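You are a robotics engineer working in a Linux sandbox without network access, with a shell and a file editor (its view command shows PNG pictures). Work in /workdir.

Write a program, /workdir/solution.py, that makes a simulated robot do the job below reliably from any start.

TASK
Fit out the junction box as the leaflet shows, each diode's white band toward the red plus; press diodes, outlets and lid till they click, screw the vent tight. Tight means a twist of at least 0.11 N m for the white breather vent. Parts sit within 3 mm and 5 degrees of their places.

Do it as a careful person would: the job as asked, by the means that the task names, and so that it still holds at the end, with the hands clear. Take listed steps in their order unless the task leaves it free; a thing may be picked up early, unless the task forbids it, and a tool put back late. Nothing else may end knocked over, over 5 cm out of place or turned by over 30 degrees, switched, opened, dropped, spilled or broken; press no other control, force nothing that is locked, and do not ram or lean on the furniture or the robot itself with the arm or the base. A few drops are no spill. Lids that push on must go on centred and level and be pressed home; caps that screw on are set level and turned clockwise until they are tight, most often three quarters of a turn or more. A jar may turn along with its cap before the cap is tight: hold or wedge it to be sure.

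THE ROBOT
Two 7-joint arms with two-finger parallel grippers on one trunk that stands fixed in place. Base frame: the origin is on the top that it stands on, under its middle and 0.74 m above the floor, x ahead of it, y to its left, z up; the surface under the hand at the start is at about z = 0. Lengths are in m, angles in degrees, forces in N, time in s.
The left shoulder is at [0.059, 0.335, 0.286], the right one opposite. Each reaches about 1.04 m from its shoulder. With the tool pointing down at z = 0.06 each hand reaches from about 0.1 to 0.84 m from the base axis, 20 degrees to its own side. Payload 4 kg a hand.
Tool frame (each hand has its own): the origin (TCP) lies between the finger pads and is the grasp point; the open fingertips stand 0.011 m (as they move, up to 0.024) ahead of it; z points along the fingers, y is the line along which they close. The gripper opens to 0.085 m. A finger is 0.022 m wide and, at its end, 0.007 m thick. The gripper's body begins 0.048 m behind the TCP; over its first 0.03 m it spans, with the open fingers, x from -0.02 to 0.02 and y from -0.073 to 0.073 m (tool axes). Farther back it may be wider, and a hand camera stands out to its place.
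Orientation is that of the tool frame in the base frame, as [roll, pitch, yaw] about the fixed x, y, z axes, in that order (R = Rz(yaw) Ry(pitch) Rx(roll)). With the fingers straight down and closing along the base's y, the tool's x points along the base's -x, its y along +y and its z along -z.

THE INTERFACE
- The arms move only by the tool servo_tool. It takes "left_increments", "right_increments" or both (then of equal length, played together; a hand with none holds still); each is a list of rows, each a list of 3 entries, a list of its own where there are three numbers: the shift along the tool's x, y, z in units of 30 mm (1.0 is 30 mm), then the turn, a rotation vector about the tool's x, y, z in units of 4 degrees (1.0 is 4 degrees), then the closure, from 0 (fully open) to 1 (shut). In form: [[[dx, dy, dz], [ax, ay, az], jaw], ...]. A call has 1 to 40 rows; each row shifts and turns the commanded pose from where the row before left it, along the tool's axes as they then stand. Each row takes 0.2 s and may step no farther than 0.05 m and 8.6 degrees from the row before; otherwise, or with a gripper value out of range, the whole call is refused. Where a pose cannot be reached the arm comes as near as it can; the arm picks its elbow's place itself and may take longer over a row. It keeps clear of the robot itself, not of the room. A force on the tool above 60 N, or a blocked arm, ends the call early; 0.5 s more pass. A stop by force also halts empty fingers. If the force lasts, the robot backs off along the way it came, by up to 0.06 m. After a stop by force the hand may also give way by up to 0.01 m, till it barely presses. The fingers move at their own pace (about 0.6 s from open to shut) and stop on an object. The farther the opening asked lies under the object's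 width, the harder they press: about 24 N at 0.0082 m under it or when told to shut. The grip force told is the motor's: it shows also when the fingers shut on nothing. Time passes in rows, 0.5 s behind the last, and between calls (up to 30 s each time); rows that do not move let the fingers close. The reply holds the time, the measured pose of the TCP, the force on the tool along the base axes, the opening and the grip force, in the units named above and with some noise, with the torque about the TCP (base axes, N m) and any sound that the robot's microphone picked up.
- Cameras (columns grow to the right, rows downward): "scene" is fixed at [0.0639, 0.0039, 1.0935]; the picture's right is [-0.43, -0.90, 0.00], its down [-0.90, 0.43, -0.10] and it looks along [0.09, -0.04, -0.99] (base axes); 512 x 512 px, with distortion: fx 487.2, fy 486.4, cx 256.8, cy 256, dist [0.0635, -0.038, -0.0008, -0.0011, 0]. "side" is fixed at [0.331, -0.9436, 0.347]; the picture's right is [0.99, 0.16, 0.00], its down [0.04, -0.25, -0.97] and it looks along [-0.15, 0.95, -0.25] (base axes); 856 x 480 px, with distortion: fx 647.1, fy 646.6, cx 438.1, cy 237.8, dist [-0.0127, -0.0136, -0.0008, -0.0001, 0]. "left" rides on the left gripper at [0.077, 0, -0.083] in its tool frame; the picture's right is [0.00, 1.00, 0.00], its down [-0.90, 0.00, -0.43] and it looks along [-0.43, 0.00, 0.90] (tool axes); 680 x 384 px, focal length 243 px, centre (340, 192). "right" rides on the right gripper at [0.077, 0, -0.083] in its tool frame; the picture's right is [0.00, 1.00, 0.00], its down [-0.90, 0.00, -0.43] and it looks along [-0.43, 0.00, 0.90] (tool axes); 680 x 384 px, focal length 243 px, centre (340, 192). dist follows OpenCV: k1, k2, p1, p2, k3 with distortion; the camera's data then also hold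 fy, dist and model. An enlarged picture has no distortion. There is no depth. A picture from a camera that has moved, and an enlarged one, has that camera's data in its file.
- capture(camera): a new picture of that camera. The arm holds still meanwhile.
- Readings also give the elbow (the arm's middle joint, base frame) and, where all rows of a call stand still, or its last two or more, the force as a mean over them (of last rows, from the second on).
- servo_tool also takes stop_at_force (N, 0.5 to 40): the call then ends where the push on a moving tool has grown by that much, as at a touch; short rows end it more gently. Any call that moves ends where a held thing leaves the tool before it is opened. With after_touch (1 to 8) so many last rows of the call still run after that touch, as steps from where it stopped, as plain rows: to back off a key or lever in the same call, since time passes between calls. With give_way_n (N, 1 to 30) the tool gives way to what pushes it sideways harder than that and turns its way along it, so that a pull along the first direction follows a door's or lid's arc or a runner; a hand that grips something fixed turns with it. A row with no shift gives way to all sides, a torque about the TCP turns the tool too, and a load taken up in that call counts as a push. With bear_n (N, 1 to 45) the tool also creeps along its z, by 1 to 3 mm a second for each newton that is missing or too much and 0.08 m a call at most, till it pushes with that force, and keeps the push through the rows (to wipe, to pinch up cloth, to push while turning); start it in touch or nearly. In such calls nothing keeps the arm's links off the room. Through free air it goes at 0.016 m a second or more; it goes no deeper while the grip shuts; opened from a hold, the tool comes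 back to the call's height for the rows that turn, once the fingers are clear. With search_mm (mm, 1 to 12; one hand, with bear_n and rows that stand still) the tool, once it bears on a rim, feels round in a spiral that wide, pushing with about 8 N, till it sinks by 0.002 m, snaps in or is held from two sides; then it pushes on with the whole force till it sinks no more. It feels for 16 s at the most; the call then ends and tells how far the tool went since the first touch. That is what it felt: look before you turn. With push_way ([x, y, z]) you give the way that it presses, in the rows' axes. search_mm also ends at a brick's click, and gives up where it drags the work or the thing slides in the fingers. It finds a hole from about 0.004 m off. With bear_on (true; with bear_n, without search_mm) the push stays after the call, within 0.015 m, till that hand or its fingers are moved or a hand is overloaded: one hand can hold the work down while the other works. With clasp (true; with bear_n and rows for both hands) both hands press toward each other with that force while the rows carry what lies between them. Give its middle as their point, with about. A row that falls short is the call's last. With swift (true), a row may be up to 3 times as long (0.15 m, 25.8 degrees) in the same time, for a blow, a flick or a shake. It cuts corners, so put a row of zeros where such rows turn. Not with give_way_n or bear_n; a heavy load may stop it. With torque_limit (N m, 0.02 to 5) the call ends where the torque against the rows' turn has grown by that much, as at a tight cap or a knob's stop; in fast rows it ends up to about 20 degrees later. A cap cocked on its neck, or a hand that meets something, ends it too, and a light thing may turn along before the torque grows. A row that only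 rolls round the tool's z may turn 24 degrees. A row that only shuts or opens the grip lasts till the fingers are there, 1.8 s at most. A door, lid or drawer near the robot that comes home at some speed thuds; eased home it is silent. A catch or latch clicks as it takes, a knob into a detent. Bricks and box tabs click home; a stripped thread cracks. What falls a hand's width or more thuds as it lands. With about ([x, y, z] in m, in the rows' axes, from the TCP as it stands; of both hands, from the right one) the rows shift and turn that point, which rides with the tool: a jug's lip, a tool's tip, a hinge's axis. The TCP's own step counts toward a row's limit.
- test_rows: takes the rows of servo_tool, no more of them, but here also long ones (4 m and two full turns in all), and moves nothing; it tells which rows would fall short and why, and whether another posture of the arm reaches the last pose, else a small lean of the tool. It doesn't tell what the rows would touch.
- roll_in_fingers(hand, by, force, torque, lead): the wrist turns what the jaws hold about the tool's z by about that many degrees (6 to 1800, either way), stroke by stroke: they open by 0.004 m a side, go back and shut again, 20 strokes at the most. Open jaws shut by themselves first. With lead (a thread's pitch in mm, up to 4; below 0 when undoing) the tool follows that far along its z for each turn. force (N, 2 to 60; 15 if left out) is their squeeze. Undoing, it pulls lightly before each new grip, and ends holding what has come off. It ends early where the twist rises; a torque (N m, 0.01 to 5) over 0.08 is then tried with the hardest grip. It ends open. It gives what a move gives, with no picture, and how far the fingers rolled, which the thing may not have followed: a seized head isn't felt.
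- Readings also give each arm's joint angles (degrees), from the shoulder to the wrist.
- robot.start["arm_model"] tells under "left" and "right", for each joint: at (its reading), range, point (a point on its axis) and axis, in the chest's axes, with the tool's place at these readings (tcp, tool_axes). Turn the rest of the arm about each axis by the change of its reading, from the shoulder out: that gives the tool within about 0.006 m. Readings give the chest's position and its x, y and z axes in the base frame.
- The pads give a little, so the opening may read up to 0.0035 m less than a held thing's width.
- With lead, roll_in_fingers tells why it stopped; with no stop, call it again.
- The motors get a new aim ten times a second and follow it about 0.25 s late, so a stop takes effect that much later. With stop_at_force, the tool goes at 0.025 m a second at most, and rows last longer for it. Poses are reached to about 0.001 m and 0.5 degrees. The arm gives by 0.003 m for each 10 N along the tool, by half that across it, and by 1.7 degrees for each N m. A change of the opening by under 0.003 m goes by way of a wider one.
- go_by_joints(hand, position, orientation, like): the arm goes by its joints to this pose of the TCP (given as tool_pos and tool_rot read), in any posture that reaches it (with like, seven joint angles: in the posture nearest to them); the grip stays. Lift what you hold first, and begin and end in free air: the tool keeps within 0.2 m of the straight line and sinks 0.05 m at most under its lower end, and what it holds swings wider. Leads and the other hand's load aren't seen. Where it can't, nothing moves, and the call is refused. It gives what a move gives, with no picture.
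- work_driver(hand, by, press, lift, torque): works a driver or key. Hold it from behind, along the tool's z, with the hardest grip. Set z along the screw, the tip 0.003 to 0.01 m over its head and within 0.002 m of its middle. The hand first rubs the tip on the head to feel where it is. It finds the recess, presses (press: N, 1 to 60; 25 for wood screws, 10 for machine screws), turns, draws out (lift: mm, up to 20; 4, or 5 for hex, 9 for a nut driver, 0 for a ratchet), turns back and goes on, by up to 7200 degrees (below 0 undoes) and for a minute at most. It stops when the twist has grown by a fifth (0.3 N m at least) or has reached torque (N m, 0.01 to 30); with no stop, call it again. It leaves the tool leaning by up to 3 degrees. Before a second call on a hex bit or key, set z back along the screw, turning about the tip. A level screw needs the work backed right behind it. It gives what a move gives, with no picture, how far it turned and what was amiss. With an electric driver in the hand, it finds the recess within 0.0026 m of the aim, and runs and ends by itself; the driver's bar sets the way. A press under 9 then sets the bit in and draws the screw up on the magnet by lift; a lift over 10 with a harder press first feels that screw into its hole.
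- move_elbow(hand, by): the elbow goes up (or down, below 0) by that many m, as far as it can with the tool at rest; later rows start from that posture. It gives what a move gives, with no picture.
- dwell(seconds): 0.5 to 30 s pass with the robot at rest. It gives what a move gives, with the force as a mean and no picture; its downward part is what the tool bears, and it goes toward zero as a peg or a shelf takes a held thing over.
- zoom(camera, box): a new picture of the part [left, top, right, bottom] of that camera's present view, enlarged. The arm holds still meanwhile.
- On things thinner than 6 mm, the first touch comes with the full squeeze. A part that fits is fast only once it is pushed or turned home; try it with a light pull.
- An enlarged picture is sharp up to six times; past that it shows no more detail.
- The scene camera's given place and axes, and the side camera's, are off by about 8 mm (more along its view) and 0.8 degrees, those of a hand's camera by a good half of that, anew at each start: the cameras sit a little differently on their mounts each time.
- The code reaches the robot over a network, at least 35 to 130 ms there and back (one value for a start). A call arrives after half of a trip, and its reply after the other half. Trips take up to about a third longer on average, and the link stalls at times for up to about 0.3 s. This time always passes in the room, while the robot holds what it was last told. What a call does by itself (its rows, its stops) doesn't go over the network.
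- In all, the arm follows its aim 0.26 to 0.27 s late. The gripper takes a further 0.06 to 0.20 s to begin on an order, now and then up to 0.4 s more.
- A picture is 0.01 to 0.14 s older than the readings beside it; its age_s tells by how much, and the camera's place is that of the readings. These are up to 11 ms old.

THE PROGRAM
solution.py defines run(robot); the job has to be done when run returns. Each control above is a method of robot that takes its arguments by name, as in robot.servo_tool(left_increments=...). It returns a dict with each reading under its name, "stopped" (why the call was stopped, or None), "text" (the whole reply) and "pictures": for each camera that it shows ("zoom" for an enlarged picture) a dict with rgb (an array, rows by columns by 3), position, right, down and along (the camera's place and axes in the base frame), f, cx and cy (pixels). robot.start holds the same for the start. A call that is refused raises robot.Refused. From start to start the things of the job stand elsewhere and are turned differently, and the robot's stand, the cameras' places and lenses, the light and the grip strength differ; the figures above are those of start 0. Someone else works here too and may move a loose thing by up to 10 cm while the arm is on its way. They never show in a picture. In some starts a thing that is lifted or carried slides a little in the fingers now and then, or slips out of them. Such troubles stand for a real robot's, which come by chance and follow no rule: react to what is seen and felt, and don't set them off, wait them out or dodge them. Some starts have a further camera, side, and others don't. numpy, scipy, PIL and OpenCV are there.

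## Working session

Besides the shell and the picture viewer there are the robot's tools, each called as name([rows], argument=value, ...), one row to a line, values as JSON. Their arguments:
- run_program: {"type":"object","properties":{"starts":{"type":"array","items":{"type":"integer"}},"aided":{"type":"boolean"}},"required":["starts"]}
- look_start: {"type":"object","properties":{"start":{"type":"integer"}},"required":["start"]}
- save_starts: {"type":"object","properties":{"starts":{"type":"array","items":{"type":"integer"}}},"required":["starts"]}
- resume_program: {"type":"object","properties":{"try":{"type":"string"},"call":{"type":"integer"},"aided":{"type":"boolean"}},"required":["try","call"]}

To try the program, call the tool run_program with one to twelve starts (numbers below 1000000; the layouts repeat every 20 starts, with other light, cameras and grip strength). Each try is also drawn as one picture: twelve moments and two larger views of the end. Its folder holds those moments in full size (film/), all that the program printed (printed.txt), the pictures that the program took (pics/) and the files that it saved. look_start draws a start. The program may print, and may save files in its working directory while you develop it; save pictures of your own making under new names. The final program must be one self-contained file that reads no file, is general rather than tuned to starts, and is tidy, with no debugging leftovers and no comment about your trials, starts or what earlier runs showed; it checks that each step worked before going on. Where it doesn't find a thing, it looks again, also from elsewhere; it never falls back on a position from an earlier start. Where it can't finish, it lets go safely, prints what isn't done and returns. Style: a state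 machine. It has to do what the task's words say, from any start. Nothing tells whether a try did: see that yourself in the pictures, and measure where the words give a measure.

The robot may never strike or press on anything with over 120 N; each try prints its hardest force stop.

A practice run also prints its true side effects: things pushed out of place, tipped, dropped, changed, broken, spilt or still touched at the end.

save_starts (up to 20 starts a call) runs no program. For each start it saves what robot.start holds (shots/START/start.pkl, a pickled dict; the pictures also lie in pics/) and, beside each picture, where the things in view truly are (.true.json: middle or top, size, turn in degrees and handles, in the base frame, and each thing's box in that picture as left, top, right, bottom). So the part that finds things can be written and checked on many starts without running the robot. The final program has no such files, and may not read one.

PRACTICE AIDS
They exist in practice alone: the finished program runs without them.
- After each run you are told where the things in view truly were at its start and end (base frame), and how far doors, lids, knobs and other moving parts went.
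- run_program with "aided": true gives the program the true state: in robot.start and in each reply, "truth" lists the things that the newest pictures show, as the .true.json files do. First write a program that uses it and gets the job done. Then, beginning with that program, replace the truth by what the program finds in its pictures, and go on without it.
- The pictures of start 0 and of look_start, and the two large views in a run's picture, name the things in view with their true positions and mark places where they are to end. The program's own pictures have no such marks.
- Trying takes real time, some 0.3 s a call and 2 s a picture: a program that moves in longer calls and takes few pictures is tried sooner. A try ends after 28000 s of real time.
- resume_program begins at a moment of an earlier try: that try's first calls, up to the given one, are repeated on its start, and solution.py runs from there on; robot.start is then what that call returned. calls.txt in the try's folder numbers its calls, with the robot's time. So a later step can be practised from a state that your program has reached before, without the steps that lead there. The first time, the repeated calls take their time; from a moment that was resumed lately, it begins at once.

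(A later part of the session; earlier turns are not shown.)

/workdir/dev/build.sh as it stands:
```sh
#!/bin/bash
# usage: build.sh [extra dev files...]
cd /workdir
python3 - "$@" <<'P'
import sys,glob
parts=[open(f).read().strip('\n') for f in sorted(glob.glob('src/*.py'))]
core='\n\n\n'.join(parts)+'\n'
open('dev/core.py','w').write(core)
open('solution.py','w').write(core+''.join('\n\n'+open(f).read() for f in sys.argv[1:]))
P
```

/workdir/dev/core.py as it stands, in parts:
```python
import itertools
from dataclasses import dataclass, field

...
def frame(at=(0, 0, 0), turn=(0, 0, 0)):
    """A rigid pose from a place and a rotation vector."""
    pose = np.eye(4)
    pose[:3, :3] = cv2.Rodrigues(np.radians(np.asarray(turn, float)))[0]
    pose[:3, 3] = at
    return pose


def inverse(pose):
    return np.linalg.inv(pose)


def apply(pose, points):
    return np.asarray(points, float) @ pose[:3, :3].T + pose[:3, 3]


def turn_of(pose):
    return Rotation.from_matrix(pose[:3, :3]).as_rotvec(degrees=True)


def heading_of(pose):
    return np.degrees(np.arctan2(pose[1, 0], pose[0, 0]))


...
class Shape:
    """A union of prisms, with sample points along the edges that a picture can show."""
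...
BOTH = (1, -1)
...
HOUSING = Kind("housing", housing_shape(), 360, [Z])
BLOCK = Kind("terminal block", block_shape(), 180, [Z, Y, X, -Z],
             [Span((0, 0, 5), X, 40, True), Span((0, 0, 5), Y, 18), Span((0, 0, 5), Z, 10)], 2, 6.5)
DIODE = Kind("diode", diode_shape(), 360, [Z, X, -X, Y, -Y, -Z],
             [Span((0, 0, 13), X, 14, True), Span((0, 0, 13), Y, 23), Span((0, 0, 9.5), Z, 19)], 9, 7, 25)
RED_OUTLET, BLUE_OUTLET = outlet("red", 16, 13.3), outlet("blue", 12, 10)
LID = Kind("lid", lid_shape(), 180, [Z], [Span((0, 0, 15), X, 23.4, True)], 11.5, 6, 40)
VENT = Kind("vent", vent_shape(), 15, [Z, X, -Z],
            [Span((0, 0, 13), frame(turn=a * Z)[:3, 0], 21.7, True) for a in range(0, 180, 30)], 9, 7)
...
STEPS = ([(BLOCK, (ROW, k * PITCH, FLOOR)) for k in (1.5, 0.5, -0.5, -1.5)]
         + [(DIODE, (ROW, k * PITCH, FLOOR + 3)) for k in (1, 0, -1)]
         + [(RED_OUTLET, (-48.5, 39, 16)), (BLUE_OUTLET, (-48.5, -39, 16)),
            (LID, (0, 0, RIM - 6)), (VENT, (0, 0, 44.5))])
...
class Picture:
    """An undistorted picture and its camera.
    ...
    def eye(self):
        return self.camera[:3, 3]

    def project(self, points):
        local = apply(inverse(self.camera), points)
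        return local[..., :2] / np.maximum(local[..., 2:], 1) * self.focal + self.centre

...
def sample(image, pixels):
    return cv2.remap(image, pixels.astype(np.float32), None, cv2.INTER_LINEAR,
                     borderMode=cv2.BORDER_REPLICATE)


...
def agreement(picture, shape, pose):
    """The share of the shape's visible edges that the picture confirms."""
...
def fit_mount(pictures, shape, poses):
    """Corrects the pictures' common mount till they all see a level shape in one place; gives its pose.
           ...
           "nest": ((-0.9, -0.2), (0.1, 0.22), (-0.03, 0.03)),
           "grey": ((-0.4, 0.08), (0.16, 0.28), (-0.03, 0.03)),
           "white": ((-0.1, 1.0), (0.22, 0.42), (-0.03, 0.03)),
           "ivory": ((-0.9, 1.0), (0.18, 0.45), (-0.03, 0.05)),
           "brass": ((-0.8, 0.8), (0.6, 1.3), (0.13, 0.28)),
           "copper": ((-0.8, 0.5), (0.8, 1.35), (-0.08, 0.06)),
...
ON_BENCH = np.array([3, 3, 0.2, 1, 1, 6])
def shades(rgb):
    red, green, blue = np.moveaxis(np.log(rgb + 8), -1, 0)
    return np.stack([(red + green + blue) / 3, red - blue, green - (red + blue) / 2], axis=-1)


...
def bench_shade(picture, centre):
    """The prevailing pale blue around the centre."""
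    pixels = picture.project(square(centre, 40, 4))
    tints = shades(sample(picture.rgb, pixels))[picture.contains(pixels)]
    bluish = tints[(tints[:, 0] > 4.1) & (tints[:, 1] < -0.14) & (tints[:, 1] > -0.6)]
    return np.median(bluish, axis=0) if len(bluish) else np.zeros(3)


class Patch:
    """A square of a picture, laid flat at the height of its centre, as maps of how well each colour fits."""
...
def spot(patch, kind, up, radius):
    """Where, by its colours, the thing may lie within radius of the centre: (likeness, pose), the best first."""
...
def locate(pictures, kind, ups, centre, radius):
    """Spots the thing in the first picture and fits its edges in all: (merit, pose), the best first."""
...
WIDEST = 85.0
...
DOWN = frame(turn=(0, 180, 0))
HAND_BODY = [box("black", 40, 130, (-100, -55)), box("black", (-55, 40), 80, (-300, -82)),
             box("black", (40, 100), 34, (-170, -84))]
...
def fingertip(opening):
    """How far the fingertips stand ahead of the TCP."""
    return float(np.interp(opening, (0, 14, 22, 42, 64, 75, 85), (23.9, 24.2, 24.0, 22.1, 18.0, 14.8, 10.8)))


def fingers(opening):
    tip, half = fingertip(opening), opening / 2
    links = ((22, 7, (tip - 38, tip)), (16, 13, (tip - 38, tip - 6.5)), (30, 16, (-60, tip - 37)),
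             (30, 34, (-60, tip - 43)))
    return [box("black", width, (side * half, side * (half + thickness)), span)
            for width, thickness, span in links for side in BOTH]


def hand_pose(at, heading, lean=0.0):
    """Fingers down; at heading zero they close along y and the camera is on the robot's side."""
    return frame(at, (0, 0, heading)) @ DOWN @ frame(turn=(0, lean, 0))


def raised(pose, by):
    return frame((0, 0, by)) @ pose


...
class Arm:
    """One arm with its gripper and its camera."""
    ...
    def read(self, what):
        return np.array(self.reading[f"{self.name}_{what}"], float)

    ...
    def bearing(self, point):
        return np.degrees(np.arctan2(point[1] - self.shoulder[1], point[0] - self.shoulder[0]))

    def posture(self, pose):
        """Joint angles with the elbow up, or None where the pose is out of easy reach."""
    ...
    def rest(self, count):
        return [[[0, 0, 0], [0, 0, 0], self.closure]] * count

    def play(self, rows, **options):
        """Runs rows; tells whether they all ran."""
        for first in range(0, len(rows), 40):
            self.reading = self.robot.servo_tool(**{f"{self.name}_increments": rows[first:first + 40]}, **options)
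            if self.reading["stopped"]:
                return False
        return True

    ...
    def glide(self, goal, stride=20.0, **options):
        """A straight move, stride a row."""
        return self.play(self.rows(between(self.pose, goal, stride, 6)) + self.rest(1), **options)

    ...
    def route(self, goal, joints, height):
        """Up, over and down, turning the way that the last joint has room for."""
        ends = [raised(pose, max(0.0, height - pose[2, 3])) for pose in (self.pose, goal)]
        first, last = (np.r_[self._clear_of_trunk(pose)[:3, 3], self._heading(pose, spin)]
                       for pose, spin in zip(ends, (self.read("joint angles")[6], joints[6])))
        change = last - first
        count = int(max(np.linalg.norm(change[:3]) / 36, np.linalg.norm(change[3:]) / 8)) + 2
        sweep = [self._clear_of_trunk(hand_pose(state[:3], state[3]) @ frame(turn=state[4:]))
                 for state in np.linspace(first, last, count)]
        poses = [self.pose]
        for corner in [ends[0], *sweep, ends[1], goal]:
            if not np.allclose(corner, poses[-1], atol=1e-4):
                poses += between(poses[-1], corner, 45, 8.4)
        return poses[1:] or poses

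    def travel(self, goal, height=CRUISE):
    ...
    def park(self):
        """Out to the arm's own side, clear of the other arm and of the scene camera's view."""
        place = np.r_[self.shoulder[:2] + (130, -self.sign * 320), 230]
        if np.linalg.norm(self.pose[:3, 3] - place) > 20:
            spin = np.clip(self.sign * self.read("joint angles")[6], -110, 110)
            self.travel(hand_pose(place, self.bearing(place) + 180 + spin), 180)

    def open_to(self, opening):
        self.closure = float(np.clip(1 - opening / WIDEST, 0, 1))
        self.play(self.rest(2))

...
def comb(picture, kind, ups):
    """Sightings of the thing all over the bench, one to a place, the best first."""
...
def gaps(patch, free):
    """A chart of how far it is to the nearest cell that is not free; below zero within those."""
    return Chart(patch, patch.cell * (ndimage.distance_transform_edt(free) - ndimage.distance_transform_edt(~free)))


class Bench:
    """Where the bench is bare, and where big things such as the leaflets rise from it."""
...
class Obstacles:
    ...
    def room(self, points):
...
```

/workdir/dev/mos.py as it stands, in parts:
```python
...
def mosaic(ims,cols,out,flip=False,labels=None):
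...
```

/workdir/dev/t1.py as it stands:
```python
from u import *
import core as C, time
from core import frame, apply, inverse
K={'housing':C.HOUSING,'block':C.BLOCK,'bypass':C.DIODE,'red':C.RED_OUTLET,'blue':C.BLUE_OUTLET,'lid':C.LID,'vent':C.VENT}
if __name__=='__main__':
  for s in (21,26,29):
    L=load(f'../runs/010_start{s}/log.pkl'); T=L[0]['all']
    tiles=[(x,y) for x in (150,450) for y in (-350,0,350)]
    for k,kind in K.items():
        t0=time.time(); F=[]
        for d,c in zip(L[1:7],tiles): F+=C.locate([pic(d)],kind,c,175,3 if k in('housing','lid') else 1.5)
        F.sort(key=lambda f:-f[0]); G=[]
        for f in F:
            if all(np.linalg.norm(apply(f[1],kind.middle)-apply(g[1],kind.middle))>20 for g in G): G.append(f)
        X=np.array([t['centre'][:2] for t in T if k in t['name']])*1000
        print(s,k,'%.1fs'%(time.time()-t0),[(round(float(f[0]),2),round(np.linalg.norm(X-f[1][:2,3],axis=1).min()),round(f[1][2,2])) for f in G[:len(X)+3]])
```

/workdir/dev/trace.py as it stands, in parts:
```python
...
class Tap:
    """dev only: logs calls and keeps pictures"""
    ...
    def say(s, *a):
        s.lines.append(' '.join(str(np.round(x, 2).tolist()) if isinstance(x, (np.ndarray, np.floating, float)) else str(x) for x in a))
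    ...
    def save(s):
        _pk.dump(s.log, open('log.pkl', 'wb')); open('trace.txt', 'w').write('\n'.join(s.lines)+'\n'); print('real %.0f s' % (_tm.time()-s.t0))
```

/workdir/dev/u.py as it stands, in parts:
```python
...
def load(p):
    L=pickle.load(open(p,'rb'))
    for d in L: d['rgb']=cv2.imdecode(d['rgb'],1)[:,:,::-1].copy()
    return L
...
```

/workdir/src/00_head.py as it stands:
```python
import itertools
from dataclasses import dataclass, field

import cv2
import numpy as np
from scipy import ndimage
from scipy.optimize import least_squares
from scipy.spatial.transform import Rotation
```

run_program(starts=[4,5,16,18], aided=true)

```text
start 4: the program ran to its end; ended at 10 s after 14 calls; force stops 0; side effects: none; picture: runs/011_start4/film.png
truly, at the start (base frame, m): brass terminal block middle [0.134, 0.093, 0.005], turned -19.0 degrees; brass terminal block middle [0.254, 0.087, 0.005], turned -44.0 degrees; brass terminal block middle [0.105, 0.02, 0.005], turned 102.0 degrees; brass terminal block middle [0.233, -0.077, 0.005], turned 85.0 degrees; bypass diode middle [0.484, 0.01, 0.01], turned -129.0 degrees; bypass diode middle [0.211, -0.007, 0.01], turned 63.0 degrees; bypass diode middle [0.274, 0.264, 0.01], turned -105.0 degrees; red cable outlet middle [0.273, -0.244, 0.01], turned -15.0 degrees; blue cable outlet middle [0.151, -0.186, 0.01], turned 45.0 degrees; finned lid middle [0.427, -0.349, 0.011], turned 89.0 degrees; white breather vent middle [0.202, 0.257, 0.01], turned 19.0 degrees; junction box housing middle [0.378, -0.08, 0.021], turned -90.0 degrees; roller leaflet middle [0.637, 0.48, 0.133], turned -90.0 degrees; junction box leaflet middle [0.616, -0.057, 0.133], turned -89.0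 degrees; diode board middle [0.408, 0.11, 0.006], turned -90.0 degrees; scrap tray middle [0.428, 0.33, 0.015], turned -90.0 degrees
truly, at the end (base frame, m): brass terminal block middle [0.134, 0.093, 0.005], turned -19.0 degrees; brass terminal block middle [0.254, 0.087, 0.005], turned -44.0 degrees; brass terminal block middle [0.105, 0.02, 0.005], turned 102.0 degrees; brass terminal block middle [0.233, -0.077, 0.005], turned 85.0 degrees; bypass diode middle [0.484, 0.01, 0.01], turned -129.0 degrees; bypass diode middle [0.211, -0.007, 0.01], turned 63.0 degrees; bypass diode middle [0.274, 0.264, 0.01], turned -105.0 degrees; red cable outlet middle [0.273, -0.244, 0.01], turned -15.0 degrees; blue cable outlet middle [0.151, -0.186, 0.01], turned 45.0 degrees; finned lid middle [0.427, -0.349, 0.011], turned 89.0 degrees; white breather vent middle [0.202, 0.257, 0.01], turned 19.0 degrees; roller parts board middle [0.368, 0.62, 0.01], turned -90.0 degrees; untidy teal t-shirt middle [0.316, -0.79, 0.008], its own corners (two of the hem, then the upper outer ends) [[0.125, -0.697, 0.002], [0.233, -0.61, 0.002], [0.131, -0.799, 0.008], [0.118, -0.723, 0.001]], the middle of its top edge [0.453, -0.603, 0.011], 33% lying open; new wheel middle [0.428, 0.62, 0.021], turned -90.0 degrees; worn wheel middle [0.288, 0.34, 0.013], turned -90.0 degrees
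real 14 s

start 5: the program ran to its end; ended at 11 s after 14 calls; force stops 0; side effects: none; picture: runs/011_start5/film.png
truly, at the start (base frame, m): brass terminal block middle [0.273, 0.002, 0.005], turned -155.0 degrees; brass terminal block middle [0.255, -0.151, 0.005], turned -45.0 degrees; brass terminal block middle [0.132, 0.013, 0.005], turned -92.0 degrees; brass terminal block middle [0.227, 0.097, 0.005], turned 48.0 degrees; bypass diode middle [0.457, 0.012, 0.01], turned 83.0 degrees; bypass diode middle [0.202, -0.09, 0.01], turned -154.0 degrees; bypass diode middle [0.29, 0.155, 0.01], turned 36.0 degrees; red cable outlet middle [0.381, -0.386, 0.01], turned -96.0 degrees; blue cable outlet middle [0.158, -0.167, 0.01], turned 52.0 degrees; finned lid middle [0.36, -0.248, 0.011], turned -178.0 degrees; white breather vent middle [0.105, 0.146, 0.01], turned 129.0 degrees; diode board middle [0.408, 0.11, 0.006], turned -90.0 degrees; junction box leaflet middle [0.605, -0.063, 0.133], turned -97.0 degrees; junction box housing middle [0.378, -0.08, 0.021], turned -90.0 degrees; scrap tray middle [0.428, 0.33, 0.015], turned -90.0 degrees; worn wheel middle [0.288, 0.34, 0.013], turned -90.0 degrees
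truly, at the end (base frame, m): brass terminal block middle [0.273, 0.002, 0.005], turned -155.0 degrees; brass terminal block middle [0.255, -0.151, 0.005], turned -45.0 degrees; brass terminal block middle [0.132, 0.013, 0.005], turned -92.0 degrees; brass terminal block middle [0.227, 0.097, 0.005], turned 48.0 degrees; bypass diode middle [0.457, 0.012, 0.01], turned 83.0 degrees; bypass diode middle [0.202, -0.09, 0.01], turned -154.0 degrees; bypass diode middle [0.29, 0.155, 0.01], turned 36.0 degrees; red cable outlet middle [0.381, -0.386, 0.01], turned -96.0 degrees; blue cable outlet middle [0.158, -0.167, 0.01], turned 52.0 degrees; finned lid middle [0.36, -0.248, 0.011], turned -178.0 degrees; white breather vent middle [0.105, 0.146, 0.01], turned 129.0 degrees; roller parts board middle [0.368, 0.62, 0.01], turned -90.0 degrees; untidy teal t-shirt middle [0.316, -0.79, 0.008], its own corners (two of the hem, then the upper outer ends) [[0.125, -0.697, 0.002], [0.233, -0.61, 0.002], [0.131, -0.799, 0.008], [0.118, -0.723, 0.001]], the middle of its top edge [0.453, -0.603, 0.011], 33% lying open; new wheel middle [0.428, 0.62, 0.021], turned -90.0 degrees; worn wheel middle [0.288, 0.34, 0.013], turned -90.0 degrees
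real 14 s

start 16: the program ran to its end; ended at 11 s after 14 calls; force stops 0; side effects: none; picture: runs/011_start16/film.png
truly, at the start (base frame, m): brass terminal block middle [0.233, -0.172, 0.005], turned -118.0 degrees; brass terminal block middle [0.266, 0.09, 0.005], turned -138.0 degrees; brass terminal block middle [0.245, -0.028, 0.005], turned 8.0 degrees; brass terminal block middle [0.054, -0.216, 0.005], turned -1.0 degrees; bypass diode middle [0.285, 0.158, 0.01], turned 176.0 degrees; bypass diode middle [0.229, 0.025, 0.01], turned -169.0 degrees; bypass diode middle [0.415, -0.051, 0.01], turned 162.0 degrees; red cable outlet middle [0.16, 0.021, 0.01], turned -153.0 degrees; blue cable outlet middle [0.192, -0.09, 0.01], turned 159.0 degrees; finned lid middle [0.343, -0.354, 0.011], turned -149.0 degrees; white breather vent middle [0.124, 0.112, 0.01], turned 96.0 degrees; junction box leaflet middle [0.573, -0.092, 0.133], turned -92.0 degrees; scrap tray middle [0.378, 0.28, 0.015], turned -90.0 degrees; diode board middle [0.358, 0.06, 0.006], turned -90.0 degrees; junction box housing middle [0.328, -0.13, 0.021], turned -90.0 degrees; worn wheel middle [0.238, 0.29, 0.013], turned -90.0 degrees
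truly, at the end (base frame, m): brass terminal block middle [0.233, -0.172, 0.005], turned -118.0 degrees; brass terminal block middle [0.266, 0.09, 0.005], turned -138.0 degrees; brass terminal block middle [0.245, -0.028, 0.005], turned 8.0 degrees; brass terminal block middle [0.054, -0.216, 0.005], turned -1.0 degrees; bypass diode middle [0.285, 0.158, 0.01], turned 176.0 degrees; bypass diode middle [0.229, 0.025, 0.01], turned -169.0 degrees; bypass diode middle [0.415, -0.051, 0.01], turned 162.0 degrees; red cable outlet middle [0.16, 0.021, 0.01], turned -153.0 degrees; blue cable outlet middle [0.192, -0.09, 0.01], turned 159.0 degrees; finned lid middle [0.343, -0.354, 0.011], turned -149.0 degrees; white breather vent middle [0.124, 0.112, 0.01], turned 96.0 degrees; roller parts board middle [0.318, 0.57, 0.01], turned -90.0 degrees; new wheel middle [0.378, 0.57, 0.021], turned -90.0 degrees; untidy teal t-shirt middle [0.266, -0.84, 0.008], its own corners (two of the hem, then the upper outer ends) [[0.075, -0.747, 0.002], [0.183, -0.66, 0.002], [0.081, -0.849, 0.008], [0.068, -0.773, 0.001]], the middle of its top edge [0.403, -0.653, 0.011], 33% lying open; worn wheel middle [0.238, 0.29, 0.013], turned -90.0 degrees
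real 15 s

start 18: the program ran to its end; ended at 11 s after 14 calls; force stops 0; side effects: none; picture: runs/011_start18/film.png
truly, at the start (base frame, m): brass terminal block middle [0.222, -0.068, 0.005], turned 116.0 degrees; brass terminal block middle [0.291, -0.048, 0.005], turned -85.0 degrees; brass terminal block middle [0.241, 0.026, 0.005], turned -32.0 degrees; brass terminal block middle [0.319, 0.089, 0.005], turned -140.0 degrees; bypass diode middle [0.515, 0.086, 0.01], turned -28.0 degrees; bypass diode middle [0.295, -0.205, 0.007], turned 38.0 degrees; bypass diode middle [0.298, 0.187, 0.01], turned -18.0 degrees; red cable outlet middle [0.144, -0.246, 0.01], turned 132.0 degrees; blue cable outlet middle [0.256, -0.133, 0.01], turned 105.0 degrees; finned lid middle [0.42, -0.397, 0.011], turned 85.0 degrees; white breather vent middle [0.498, -0.089, 0.01], turned 46.0 degrees; junction box housing middle [0.378, -0.18, 0.021], turned -90.0 degrees; junction box leaflet middle [0.637, -0.18, 0.133], turned -90.0 degrees; scrap tray middle [0.428, 0.23, 0.015], turned -90.0 degrees; diode board middle [0.408, 0.01, 0.006], turned -90.0 degrees; worn wheel middle [0.288, 0.24, 0.013], turned -90.0 degrees
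truly, at the end (base frame, m): brass terminal block middle [0.222, -0.068, 0.005], turned 116.0 degrees; brass terminal block middle [0.291, -0.048, 0.005], turned -85.0 degrees; brass terminal block middle [0.241, 0.026, 0.005], turned -32.0 degrees; brass terminal block middle [0.319, 0.089, 0.005], turned -140.0 degrees; bypass diode middle [0.515, 0.086, 0.01], turned -28.0 degrees; bypass diode middle [0.295, -0.205, 0.007], turned 38.0 degrees; bypass diode middle [0.298, 0.187, 0.01], turned -18.0 degrees; red cable outlet middle [0.144, -0.246, 0.01], turned 132.0 degrees; blue cable outlet middle [0.256, -0.133, 0.01], turned 105.0 degrees; finned lid middle [0.42, -0.397, 0.011], turned 85.0 degrees; white breather vent middle [0.498, -0.089, 0.01], turned 46.0 degrees; roller parts board middle [0.368, 0.52, 0.01], turned -90.0 degrees; new wheel middle [0.428, 0.52, 0.021], turned -90.0 degrees; untidy teal t-shirt middle [0.316, -0.89, 0.008], its own corners (two of the hem, then the upper outer ends) [[0.125, -0.797, 0.002], [0.233, -0.71, 0.002], [0.131, -0.899, 0.008], [0.118, -0.823, 0.001]], the middle of its top edge [0.453, -0.703, 0.011], 33% lying open
real 15 s
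```

```bash
cd /workdir/dev && cat > t4.py <<'P'
from t1 import *
ims=[]
for s in (4,5,16,18):
    d,T=pickle.load(open(f'../runs/011_start{s}/over.pkl','rb')); p=C.Picture(d,np.eye(4)); o=[]
    t0=time.time()
    for k,kind in K.items():
        G=C.comb(p,kind,[C.Z]); X=np.array([t['centre'][:2] for t in T if k in t['name']])*1000
        if k=='housing': H=G[0]
        o.append((k,[round(np.linalg.norm(X-f[:2,3],axis=1).min()) for f in G]))
    print(s,'%.1fs'%(time.time()-t0),o)
    B=C.Bench(p,H); P=B.gaps.patch
    im=C.sample(p.rgb,p.project(P.points))[:,:,::-1].astype(np.uint8)
    a=im.copy(); a[B.gaps.values>0,1]=220; a[B.heights.values>1,2]=255
    ims.append(cv2.resize(a[:,60:360].transpose(1,0,2)[::-1,::-1],None,fx=1.5,fy=1.5))
mosaic(ims,2,'../view/a.png')
P
OMP_NUM_THREADS=1 python3 t4.py
```

```text
4 19.9s [('housing', [20]), ('block', [17, 16]), ('bypass', [14, 19, 18, 92, 72]), ('red', [22]), ('blue', [21]), ('lid', [25]), ('vent', [14])]
5 20.7s [('housing', [4]), ('block', [4, 4, 3, 5]), ('bypass', [3, 6, 5, 185, 228, 157]), ('red', [3, 312]), ('blue', [2, 315]), ('lid', [3]), ('vent', [5])]
16 19.6s [('housing', [8]), ('block', [6, 8, 7, 8]), ('bypass', [9, 8, 9, 236, 372]), ('red', [6, 110]), ('blue', [6, 122]), ('lid', [7]), ('vent', [8])]
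18 20.3s [('housing', [8]), ('block', [7, 7, 7, 8]), ('bypass', [8, 8, 5]), ('red', [7, 153]), ('blue', [8, 165]), ('lid', [9]), ('vent', [8, 383])]
```

View /workdir/view/a.png

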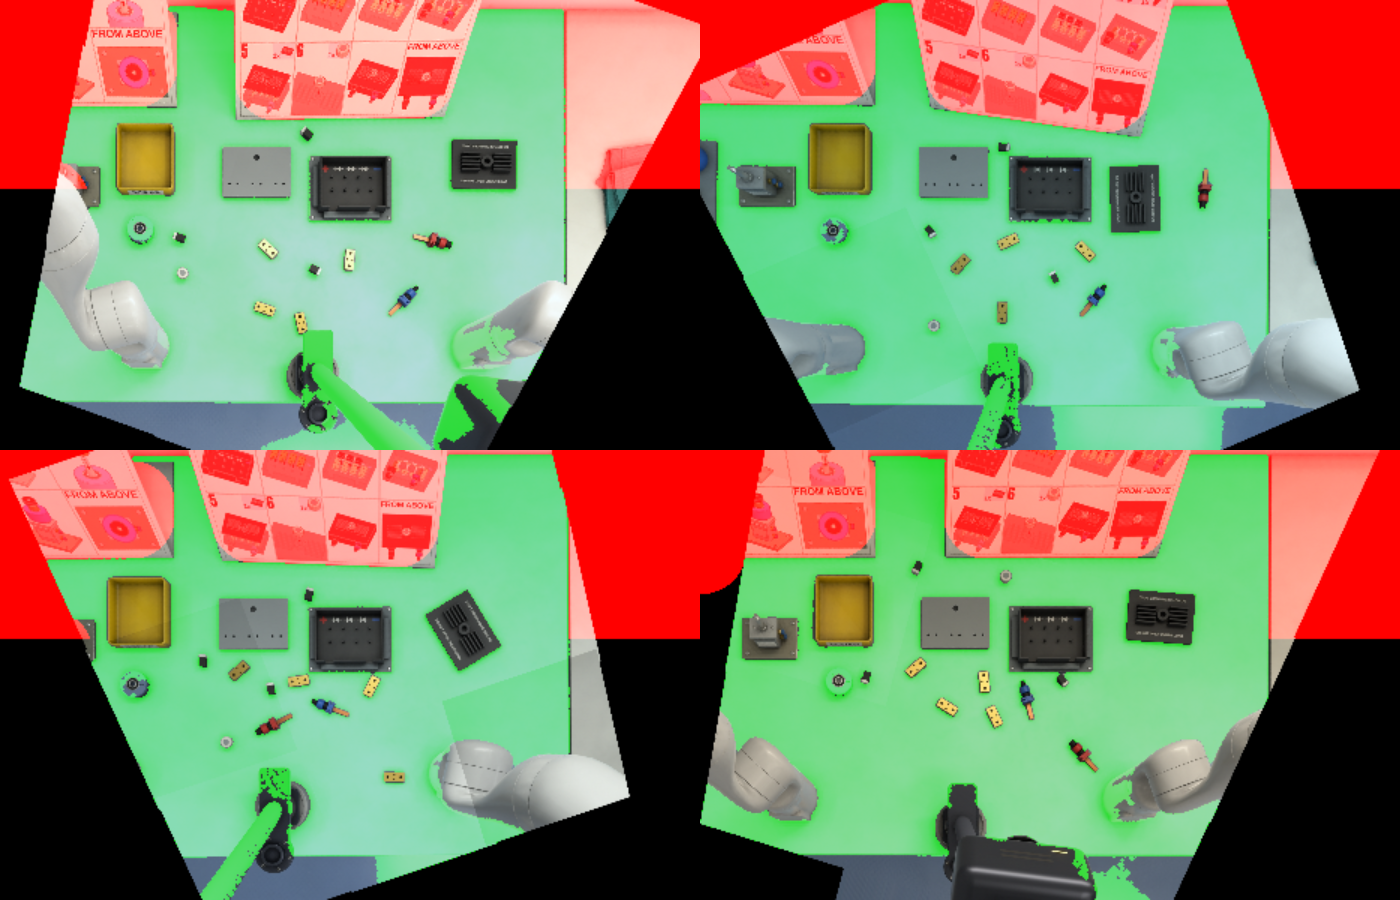

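```bash
cd /workdir/dev && cat > t5.py <<'P'
from t1 import *
d,T=pickle.load(open(f'../runs/011_start4/over.pkl','rb')); p=C.Picture(d,np.eye(4))
ims=[]
for t in T:
    if 'block' in t['name']:
        X=np.array(t['centre'])*1000
        P=C.Patch(p,(X[0],X[1],12),60,1.6); 
        print([(round(float(a),2),b[:2,3]) for a,b in C.spot(P,C.BLOCK,C.Z,30)],[round(float(a),2) for a,b in C.locate([p],C.BLOCK,[C.Z],X,30)])
        u,v=p.project(X).astype(int); im=d['rgb'][v-60:v+60,u-60:u+60]; ims.append(cv2.resize(im[:,:,::-1],None,fx=3,fy=3))
        m=(im[...,0]>200); print(np.percentile(im[m],[10,50,90],axis=0).T.tolist(), np.percentile(C.shades(im[m].astype(float))-C.bench_shade(p,X),[10,50,90],axis=0).T.round(2).tolist(),C.bench_shade(p,X))
mosaic(ims,4,'../view/a.png')
P
OMP_NUM_THREADS=1 python3 t5.py
```

```text
[(0.79, array([126. , 107.4]))] [0.65]
[[234.0, 242.0, 246.0], [217.0, 222.0, 234.0], [119.0, 125.0, 150.0]] [[0.05, 0.08, 0.15], [0.64, 0.81, 0.85], [0.16, 0.2, 0.21]] [ 5.205 -0.182  0.032]
[] []
[[240.0, 244.0, 248.0], [241.1, 253.0, 254.0], [188.0, 191.0, 200.0]] [[0.24, 0.26, 0.28], [0.37, 0.41, 0.43], [0.07, 0.12, 0.13]] [ 5.204 -0.181  0.032]
[(0.82, array([98.6, 34.4]))] [0.52]
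[[229.0, 236.0, 242.0], [199.0, 212.0, 224.0], [100.0, 114.0, 137.0]] [[-0.08, -0.01, 0.06], [0.7, 0.88, 0.98], [0.15, 0.21, 0.23]] [ 5.249 -0.183  0.032]
[] []
[[241.0, 244.0, 249.0], [245.0, 253.0, 255.0], [191.0, 200.0, 207.0]] [[0.22, 0.24, 0.25], [0.34, 0.38, 0.41], [0.06, 0.1, 0.12]] [ 5.239 -0.183  0.032]
```

View /workdir/view/a.png

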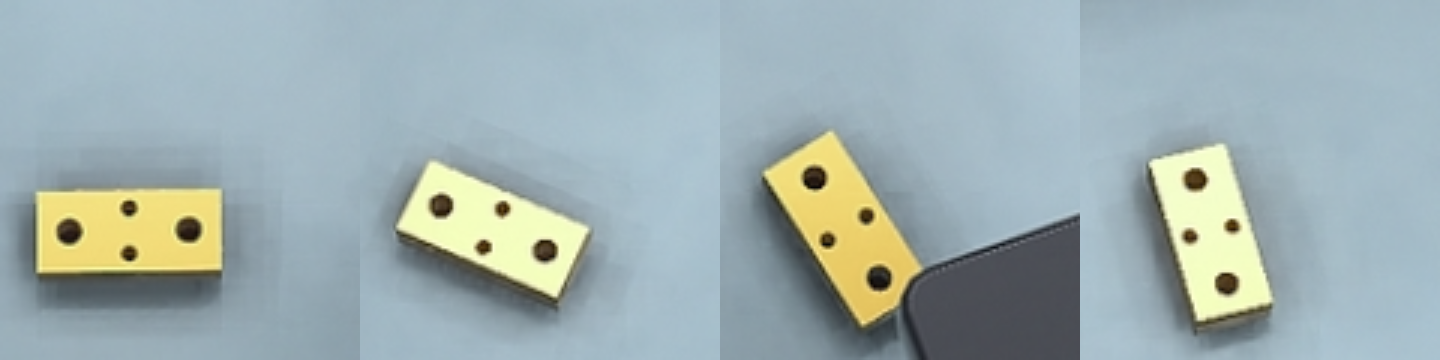

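```bash
cd /workdir && python3 - <<'P'
s=open('src/35_find.py').read()
s=s.replace('"brass": ((-0.8, 0.8), (0.6, 1.3), (0.13, 0.28))','"brass": ((-0.8, 0.8), (0.33, 1.3), (0.08, 0.28))')
s=s.replace('''    """The prevailing pale blue around the centre."""''','''    """The bluest of the light colours that are common around the centre."""''')
s=s.replace('''    bluish = tints[(tints[:, 0] > 4.1) & (tints[:, 1] < -0.14) & (tints[:, 1] > -0.6)]
    return np.median(bluish, axis=0) if len(bluish) else np.zeros(3)
''','''    if not len(tints):
        return np.zeros(3)
    light = tints[tints[:, 0] > np.percentile(tints[:, 0], 90) - 0.6]
    return np.median(light[light[:, 1] < np.percentile(light[:, 1], 15) + 0.06], axis=0)
''')
s=s.replace('"white": ((-0.1, 1.0), (0.22, 0.42)','"white": ((-0.1, 1.0), (0.19, 0.42)').replace('"grey": ((-0.4, 0.08), (0.16, 0.28)','"grey": ((-0.4, 0.08), (0.14, 0.28)')
open('src/35_find.py','w').write(s)
P
cat > src/60_grip.py <<'P'
# ---------------------------------------------------------------- ways to hold a part

@dataclass
class Grip:
    """A way to hold a part, and what for."""
    pose: np.ndarray         # the tool in the part's frame
    width: float
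    opening: float
    cost: float
    next_up: object = None   # the part's axis that points up when it is set down; None if it goes to its seat


def grip_pose(kind, span, ups, lean, flip, rise, slide):
    """The tool astride the span, as deep as the fingertips can go whichever of the ups points up."""
    pose = np.eye(4)
    pose[:3, :3] = np.column_stack([np.cross(ups[0], flip * span.axis), flip * span.axis, -ups[0]])
    tip = span.centre + slide * pose[:3, 0]
    pose = pose @ frame(turn=lean * Y)
    tip += 7 * pose[:3, 2]
    for up in ups:
        floor = kind.shelf if len(ups) == 1 and up[2] > 0 else (kind.shape.corners @ up).min() + 1.5
        tip += up * max(0.0, floor + 11 * abs(pose[:3, 0] @ up) - tip @ up)
    pose[:3, 3] = tip + rise * ups[0] - fingertip(span.width) * pose[:3, 2]
    return pose


def uses(kind, span, up):
    """Yields what a span serves for while that axis is up: the next axis up, the hand's lean, its flip, a cost."""
    for flip in BOTH:
        for lean in (0, 12, -12, 24, -24, 34, -34):
            if up[2] > 0 and span.fits_in and not (lean and kind is VENT):
                yield None, lean, flip, abs(lean)
            yield up, lean, flip, 50 + abs(lean) / 2
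        for lean in (-40, 50):
            next_up = np.round(np.cross(flip * span.axis, up) * np.sign(lean), 6)
            if next_up[2] > up[2] + 0.99:
                yield next_up, lean, flip, 0


def grips(kind, up):
    """All ways to take a part that lies with that axis up, the best first."""
    ways = []
    for span in kind.spans:
        if abs(span.axis @ up) > 0.01:
            continue
        for next_up, lean, flip, cost in uses(kind, span, up):
            ups = [up] if next_up is None or next_up is up else [up, next_up]
            for rise, slide, gap in itertools.product((0, 2.5, 5), (0, 5, -5, 10, -10), (6, 3)):
                ways.append(Grip(grip_pose(kind, span, ups, lean, flip, rise, slide), span.width,
                                 min(WIDEST, span.width + 2 * gap),
                                 cost + rise ** 2 + 0.4 * slide ** 2 + 6 - gap, next_up))
    return sorted(ways, key=lambda grip: grip.cost)


@lru_cache(maxsize=None)
def hand_points(opening):
    return Shape(fingers(opening) + HAND_BODY, 4.0).points


def squeeze(room):
    """What it costs to work with so little room."""
    return 4 * max(0.0, 3.5 - room) ** 2
P
sed -i 's/^from dataclasses import dataclass, field/from dataclasses import dataclass, field\nfrom functools import lru_cache/' src/00_head.py
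cat > dev/e4.py <<'P'
IN_HAND = np.array([2, 0.5, 0.3, 1, 4, 2])
class X4:
    def __init__(s, robot):
        s.r = robot; s.arms = [Arm(robot, n) for n in ('right', 'left')]; s.arm = s.arms[0]; s.fitted = []
    def cal(s, H):
        a = s.arm; b = a.bearing(H)+180; P = []; Q = []
        for spin, off, z in ((-80, (-50, 0), 110), (-80, (-20, 90), 210), (80, (-20, -90), 210), (80, (-50, 0), 110)):
            a.travel(hand_pose((H[0], H[1], z), b+spin) @ frame((*off, 0))); P.append(a.look(H, 100))
            Q.append(fit(P[-1:], HOUSING.shape, locate(P[-1:], HOUSING, [Z], H, 40)[0][1], np.array([5, 5, 6, .6, .6, 2]), 4))
        s.H = fit_mount(P, HOUSING.shape, Q); s.r.say('CAL', repr(s.H.round(6).tolist()), repr(a.mount.round(6).tolist()))
    def err(s, a, b): d = inverse(b) @ a; return np.r_[d[:3, 3], turn_of(d)]
    def look(s, *a):
        p = s.arm.look(*a); s.r.log[-1]['mount'] = s.arm.mount.copy(); return p
    def fit(s, p, kind, pose, *a):
        q = fit([p], kind.shape, pose, *a); s.r.log[-1].setdefault('fits', []).append((kind.name, q))
        s.r.say('   fit', kind.name, s.err(q, pose), agreement(p, kind.shape, q)); return q
    def inhand(s):
        a = s.arm; part = a.pose @ s.held; p = s.look(apply(part, s.kind.middle), s.kind.radius+10)
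        s.held = inverse(a.pose) @ s.fit(p, s.kind, part, IN_HAND, 2, a.pose @ frame((0, 0, 18)))
    def pick(s, kind, C, seat):
        a = s.arm; s.kind = kind; s.r.tag = kind.name; s.r.say('==', kind.name)
        a.travel(hand_pose((C[0], C[1], 100), a.bearing(C)+180+np.clip(a.sign*a.read('joint angles')[6], -100, 100)))
        part = locate([s.look(C, kind.radius+30)], kind, [Z], C, 25)[0][1]
        best = None
        for g in grips(kind, Z):
            if g.cost > 0 or a.posture(part @ g.pose) is None: continue
            for t in np.arange(0, 360, kind.period):
                j = a.posture(s.H @ frame(seat, t*Z) @ g.pose)
                if j is None: continue
                c = abs(j[6])+abs(a.posture(part @ g.pose)[6])
                if best is None or c < best[0]: best = c, g, frame(seat, t*Z)
        _, s.g, s.seat = best; g = s.g
        a.open_to(g.opening); a.travel(raised(part @ g.pose, 60), 80)
        for h in (kind.top-kind.shelf+4, 0):
            part = s.fit(s.look(apply(part, kind.middle), kind.radius+10), kind, part, ON_BENCH, 3)
            a.glide(raised(part @ g.pose, h), 5, stop_at_force=4)
        part = s.fit(s.look(apply(part, kind.middle), kind.radius+10), kind, part, ON_BENCH, 2)
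        s.r.say('grip err', s.err(a.pose, part @ g.pose))
        a.open_to(0); s.held = inverse(a.pose) @ part
        s.held[1, 3] -= (s.held @ g.pose)[1, 3]
        a.glide(raised(a.pose, 10)); s.inhand()
    def carry(s):
        a = s.arm; kind = s.kind
        goal = s.H @ s.seat @ inverse(s.held)
        a.travel(raised(goal, max(kind.entry+8, 46-s.seat[2, 3]))); s.inhand()
        s.H = s.fit(s.look(apply(s.H, (0, 0, 20)), 85, s.fitted+[(kind.shape, a.pose @ s.held)]), HOUSING, s.H, np.array([1, 1, .05, .05, .05, 1]), 1.5)
        for i in range(6):
            a.glide(raised(s.H @ s.seat @ inverse(s.held), kind.entry+2), 5, stop_at_force=4); a.play(a.rest(1))
            if i == 0: s.inhand()
            e = s.err(a.pose @ s.held, s.H @ s.seat); s.r.say('hover err', e)
            if np.hypot(*e[:2]) < .35 and abs(e[5]) < .6: break
    def where(s, w): s.r.say(w, s.err(s.arm.pose @ s.held, s.H @ s.seat))
    def insert(s):
        a = s.arm; kind = s.kind
        a.glide(raised(a.pose, -kind.entry-5), 2, stop_at_force=4); s.where('touch')
        a.play(a.rest(8), bear_n=6); s.where('6N')
        a.play(a.rest(8), bear_n=12); s.where('12N'); s.inhand(); s.where('seen')
        if kind is VENT:
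            a.reading = s.r.roll_in_fingers(hand=a.name, by=720, force=15, torque=0.15, lead=1.5); s.where('rolled')
        a.open_to(s.g.width+8); a.glide(raised(a.pose, 22))
        part = s.fit(s.look(apply(s.H @ s.seat, kind.middle), kind.radius+10, s.fitted+[(HOUSING.shape, s.H)]), kind, s.H @ s.seat, np.array([.5, .5, 3, 3, 3, 2]), 3)
        if kind.push:
            a.open_to(0); top = hand_pose(apply(s.H @ s.seat, (0, 0, kind.top+fingertip(0))), heading_of(a.pose @ DOWN))
            a.glide(raised(top, 8)); a.glide(raised(top, -3), 2, stop_at_force=3); s.r.say('top', s.err(a.pose, top))
            for f in (12, 20, 30, 42):
                a.play(a.rest(8), bear_n=f); s.r.say('top', s.err(a.pose, top))
                if 'click' in a.reading['text']: break
            a.glide(raised(a.pose, 20)); a.open_to(50)
            part = s.fit(s.look(apply(s.H @ s.seat, kind.middle), kind.radius+10, s.fitted+[(HOUSING.shape, s.H)]), kind, s.H @ s.seat, np.array([.5, .5, 3, 3, 3, 2]), 3)
        s.fitted.append((kind.shape, s.H @ s.seat))
def run(robot):
    robot = Tap(robot)
    try:
        T = list({(t['name'], tuple(t['centre'])): t for t in robot.start['truth'] if 'centre' in t}.values())
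        x = X4(robot); x.arms[1].park()
        get = lambda k: np.array(T.pop([i for i, t in enumerate(T) if k in t['name']][0])['centre'])*1000
        x.cal(get('housing'))
        for kind, seat in STEPS:
            x.pick(kind, get({'diode': 'bypass', 'red outlet': 'red', 'blue outlet': 'blue'}.get(kind.name, kind.name)), seat); x.carry(); x.insert()
        x.arm.park()
    finally:
        robot.save()
P
dev/build.sh dev/trace.py dev/e4.py; cd dev; python3 -c "
from core import *
np.set_printoptions(precision=2,suppress=True)
for k in (BLOCK,DIODE,RED_OUTLET,LID,VENT):
    g=grips(k,Z); print(k.name,len(g),g[0].pose[:3,3],g[0].cost,np.linalg.det(g[0].pose))
for g in grips(DIODE,X)[:3]: print(g)
"
```

```text
terminal block 1260 [ 0.    0.   24.29] 0.0 1.0
diode 1260 [ 0.   0.  33.2] 0.0 1.0
red outlet 1260 [-20.3    0.    27.11] 0.0 1.0
lid 840 [ 0.    0.   35.37] 0.0 1.0
vent 2880 [ 0.    0.   33.01] 0.0 1.0
Grip(pose=array([[-0.64,  0.  , -0.77, 19.88],
       [ 0.  ,  1.  ,  0.  ,  0.  ],
       [ 0.77,  0.  , -0.64, 25.29],
       [ 0.  ,  0.  ,  0.  ,  1.  ]]), width=23, opening=35, cost=0.0, next_up=array([-0., -0.,  1.]))
Grip(pose=array([[ 0.77,  0.  , -0.64, 18.29],
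       [ 0.  , -1.  ,  0.  ,  0.  ],
       [-0.64,  0.  , -0.77, 26.88],
       [ 0.  ,  0.  ,  0.  ,  1.  ]]), width=23, opening=35, cost=0.0, next_up=array([0., 0., 1.]))
Grip(pose=array([[-0.64,  0.  , -0.77, 19.88],
       [ 0.  ,  1.  ,  0.  ,  0.  ],
       [ 0.77,  0.  , -0.64, 25.29],
       [ 0.  ,  0.  ,  0.  ,  1.  ]]), width=23, opening=29, cost=3.0, next_up=array([-0., -0.,  1.]))
```

run_program(starts=[10], aided=true)

```text
start 10: the program crashed; ended at 78 s after 68 calls; force stops 0; side effects: none; picture: runs/012_start10/film.png
truly, at the start (base frame, m): brass terminal block middle [0.474, -0.142, 0.005], turned -171.0 degrees; brass terminal block middle [0.245, -0.112, 0.005], turned 91.0 degrees; brass terminal block middle [0.317, 0.207, 0.005], turned -58.0 degrees; brass terminal block middle [0.495, 0.108, 0.005], turned 82.0 degrees; bypass diode middle [0.412, 0.245, 0.01], turned 82.0 degrees; bypass diode middle [0.235, 0.083, 0.01], turned 51.0 degrees; bypass diode middle [0.297, -0.256, 0.01], turned -42.0 degrees; red cable outlet middle [0.231, -0.039, 0.01], turned -14.0 degrees; blue cable outlet middle [0.221, -0.19, 0.01], turned 163.0 degrees; finned lid middle [0.411, -0.298, 0.011], turned 73.0 degrees; white breather vent middle [0.482, -0.053, 0.01], turned 121.0 degrees; diode board middle [0.408, 0.11, 0.006], turned -90.0 degrees; junction box leaflet middle [0.637, -0.08, 0.133], turned -90.0 degrees; junction box housing middle [0.378, -0.08, 0.021], turned -90.0 degrees; scrap tray middle [0.428, 0.33, 0.015], turned -90.0 degrees; worn wheel middle [0.288, 0.34, 0.013], turned -90.0 degrees
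truly, at the end (base frame, m): brass terminal block middle [0.384, -0.04, 0.015], turned -90.0 degrees; brass terminal block middle [0.257, -0.096, 0.005], turned -32.0 degrees; brass terminal block middle [0.317, 0.207, 0.005], turned -58.0 degrees; brass terminal block middle [0.495, 0.108, 0.005], turned 82.0 degrees; bypass diode middle [0.412, 0.245, 0.01], turned 82.0 degrees; bypass diode middle [0.235, 0.083, 0.01], turned 51.0 degrees; bypass diode middle [0.297, -0.256, 0.01], turned -42.0 degrees; red cable outlet middle [0.231, -0.039, 0.01], turned -14.0 degrees; blue cable outlet middle [0.221, -0.19, 0.01], turned 163.0 degrees; finned lid middle [0.411, -0.298, 0.011], turned 73.0 degrees; white breather vent middle [0.482, -0.053, 0.01], turned 121.0 degrees; junction box housing middle [0.378, -0.079, 0.021], turned -90.0 degrees; diode board middle [0.408, 0.11, 0.006], turned -90.0 degrees; junction box leaflet middle [0.637, -0.08, 0.133], turned -90.0 degrees; roller parts board middle [0.368, 0.62, 0.01], turned -90.0 degrees; new wheel middle [0.428, 0.62, 0.021], turned -90.0 degrees
real 109 s
Traceback (most recent call last):
  File "solution.py", line 978, in run
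    x.pick(kind, get({'diode': 'bypass', 'red outlet': 'red', 'blue outlet': 'blue'}.get(kind.name, kind.name)), seat); x.carry(); x.insert()
                                                                                                                        ~~~~~~~^^
  File "solution.py", line 944, in carry
    a.travel(raised(goal, max(kind.entry+8, 46-s.seat[2, 3]))); s.inhand()
    ~~~~~~~~^^^^^^^^^^^^^^^^^^^^^^^^^^^^^^^^^^^^^^^^^^^^^^^^^^
  File "solution.py", line 688, in travel
    raise Setback(self.reading["stopped"])
<run_path>.Setback: stopped in row 10 (right hand): the held thing left the tool; the commanded pose is now the measured one
```

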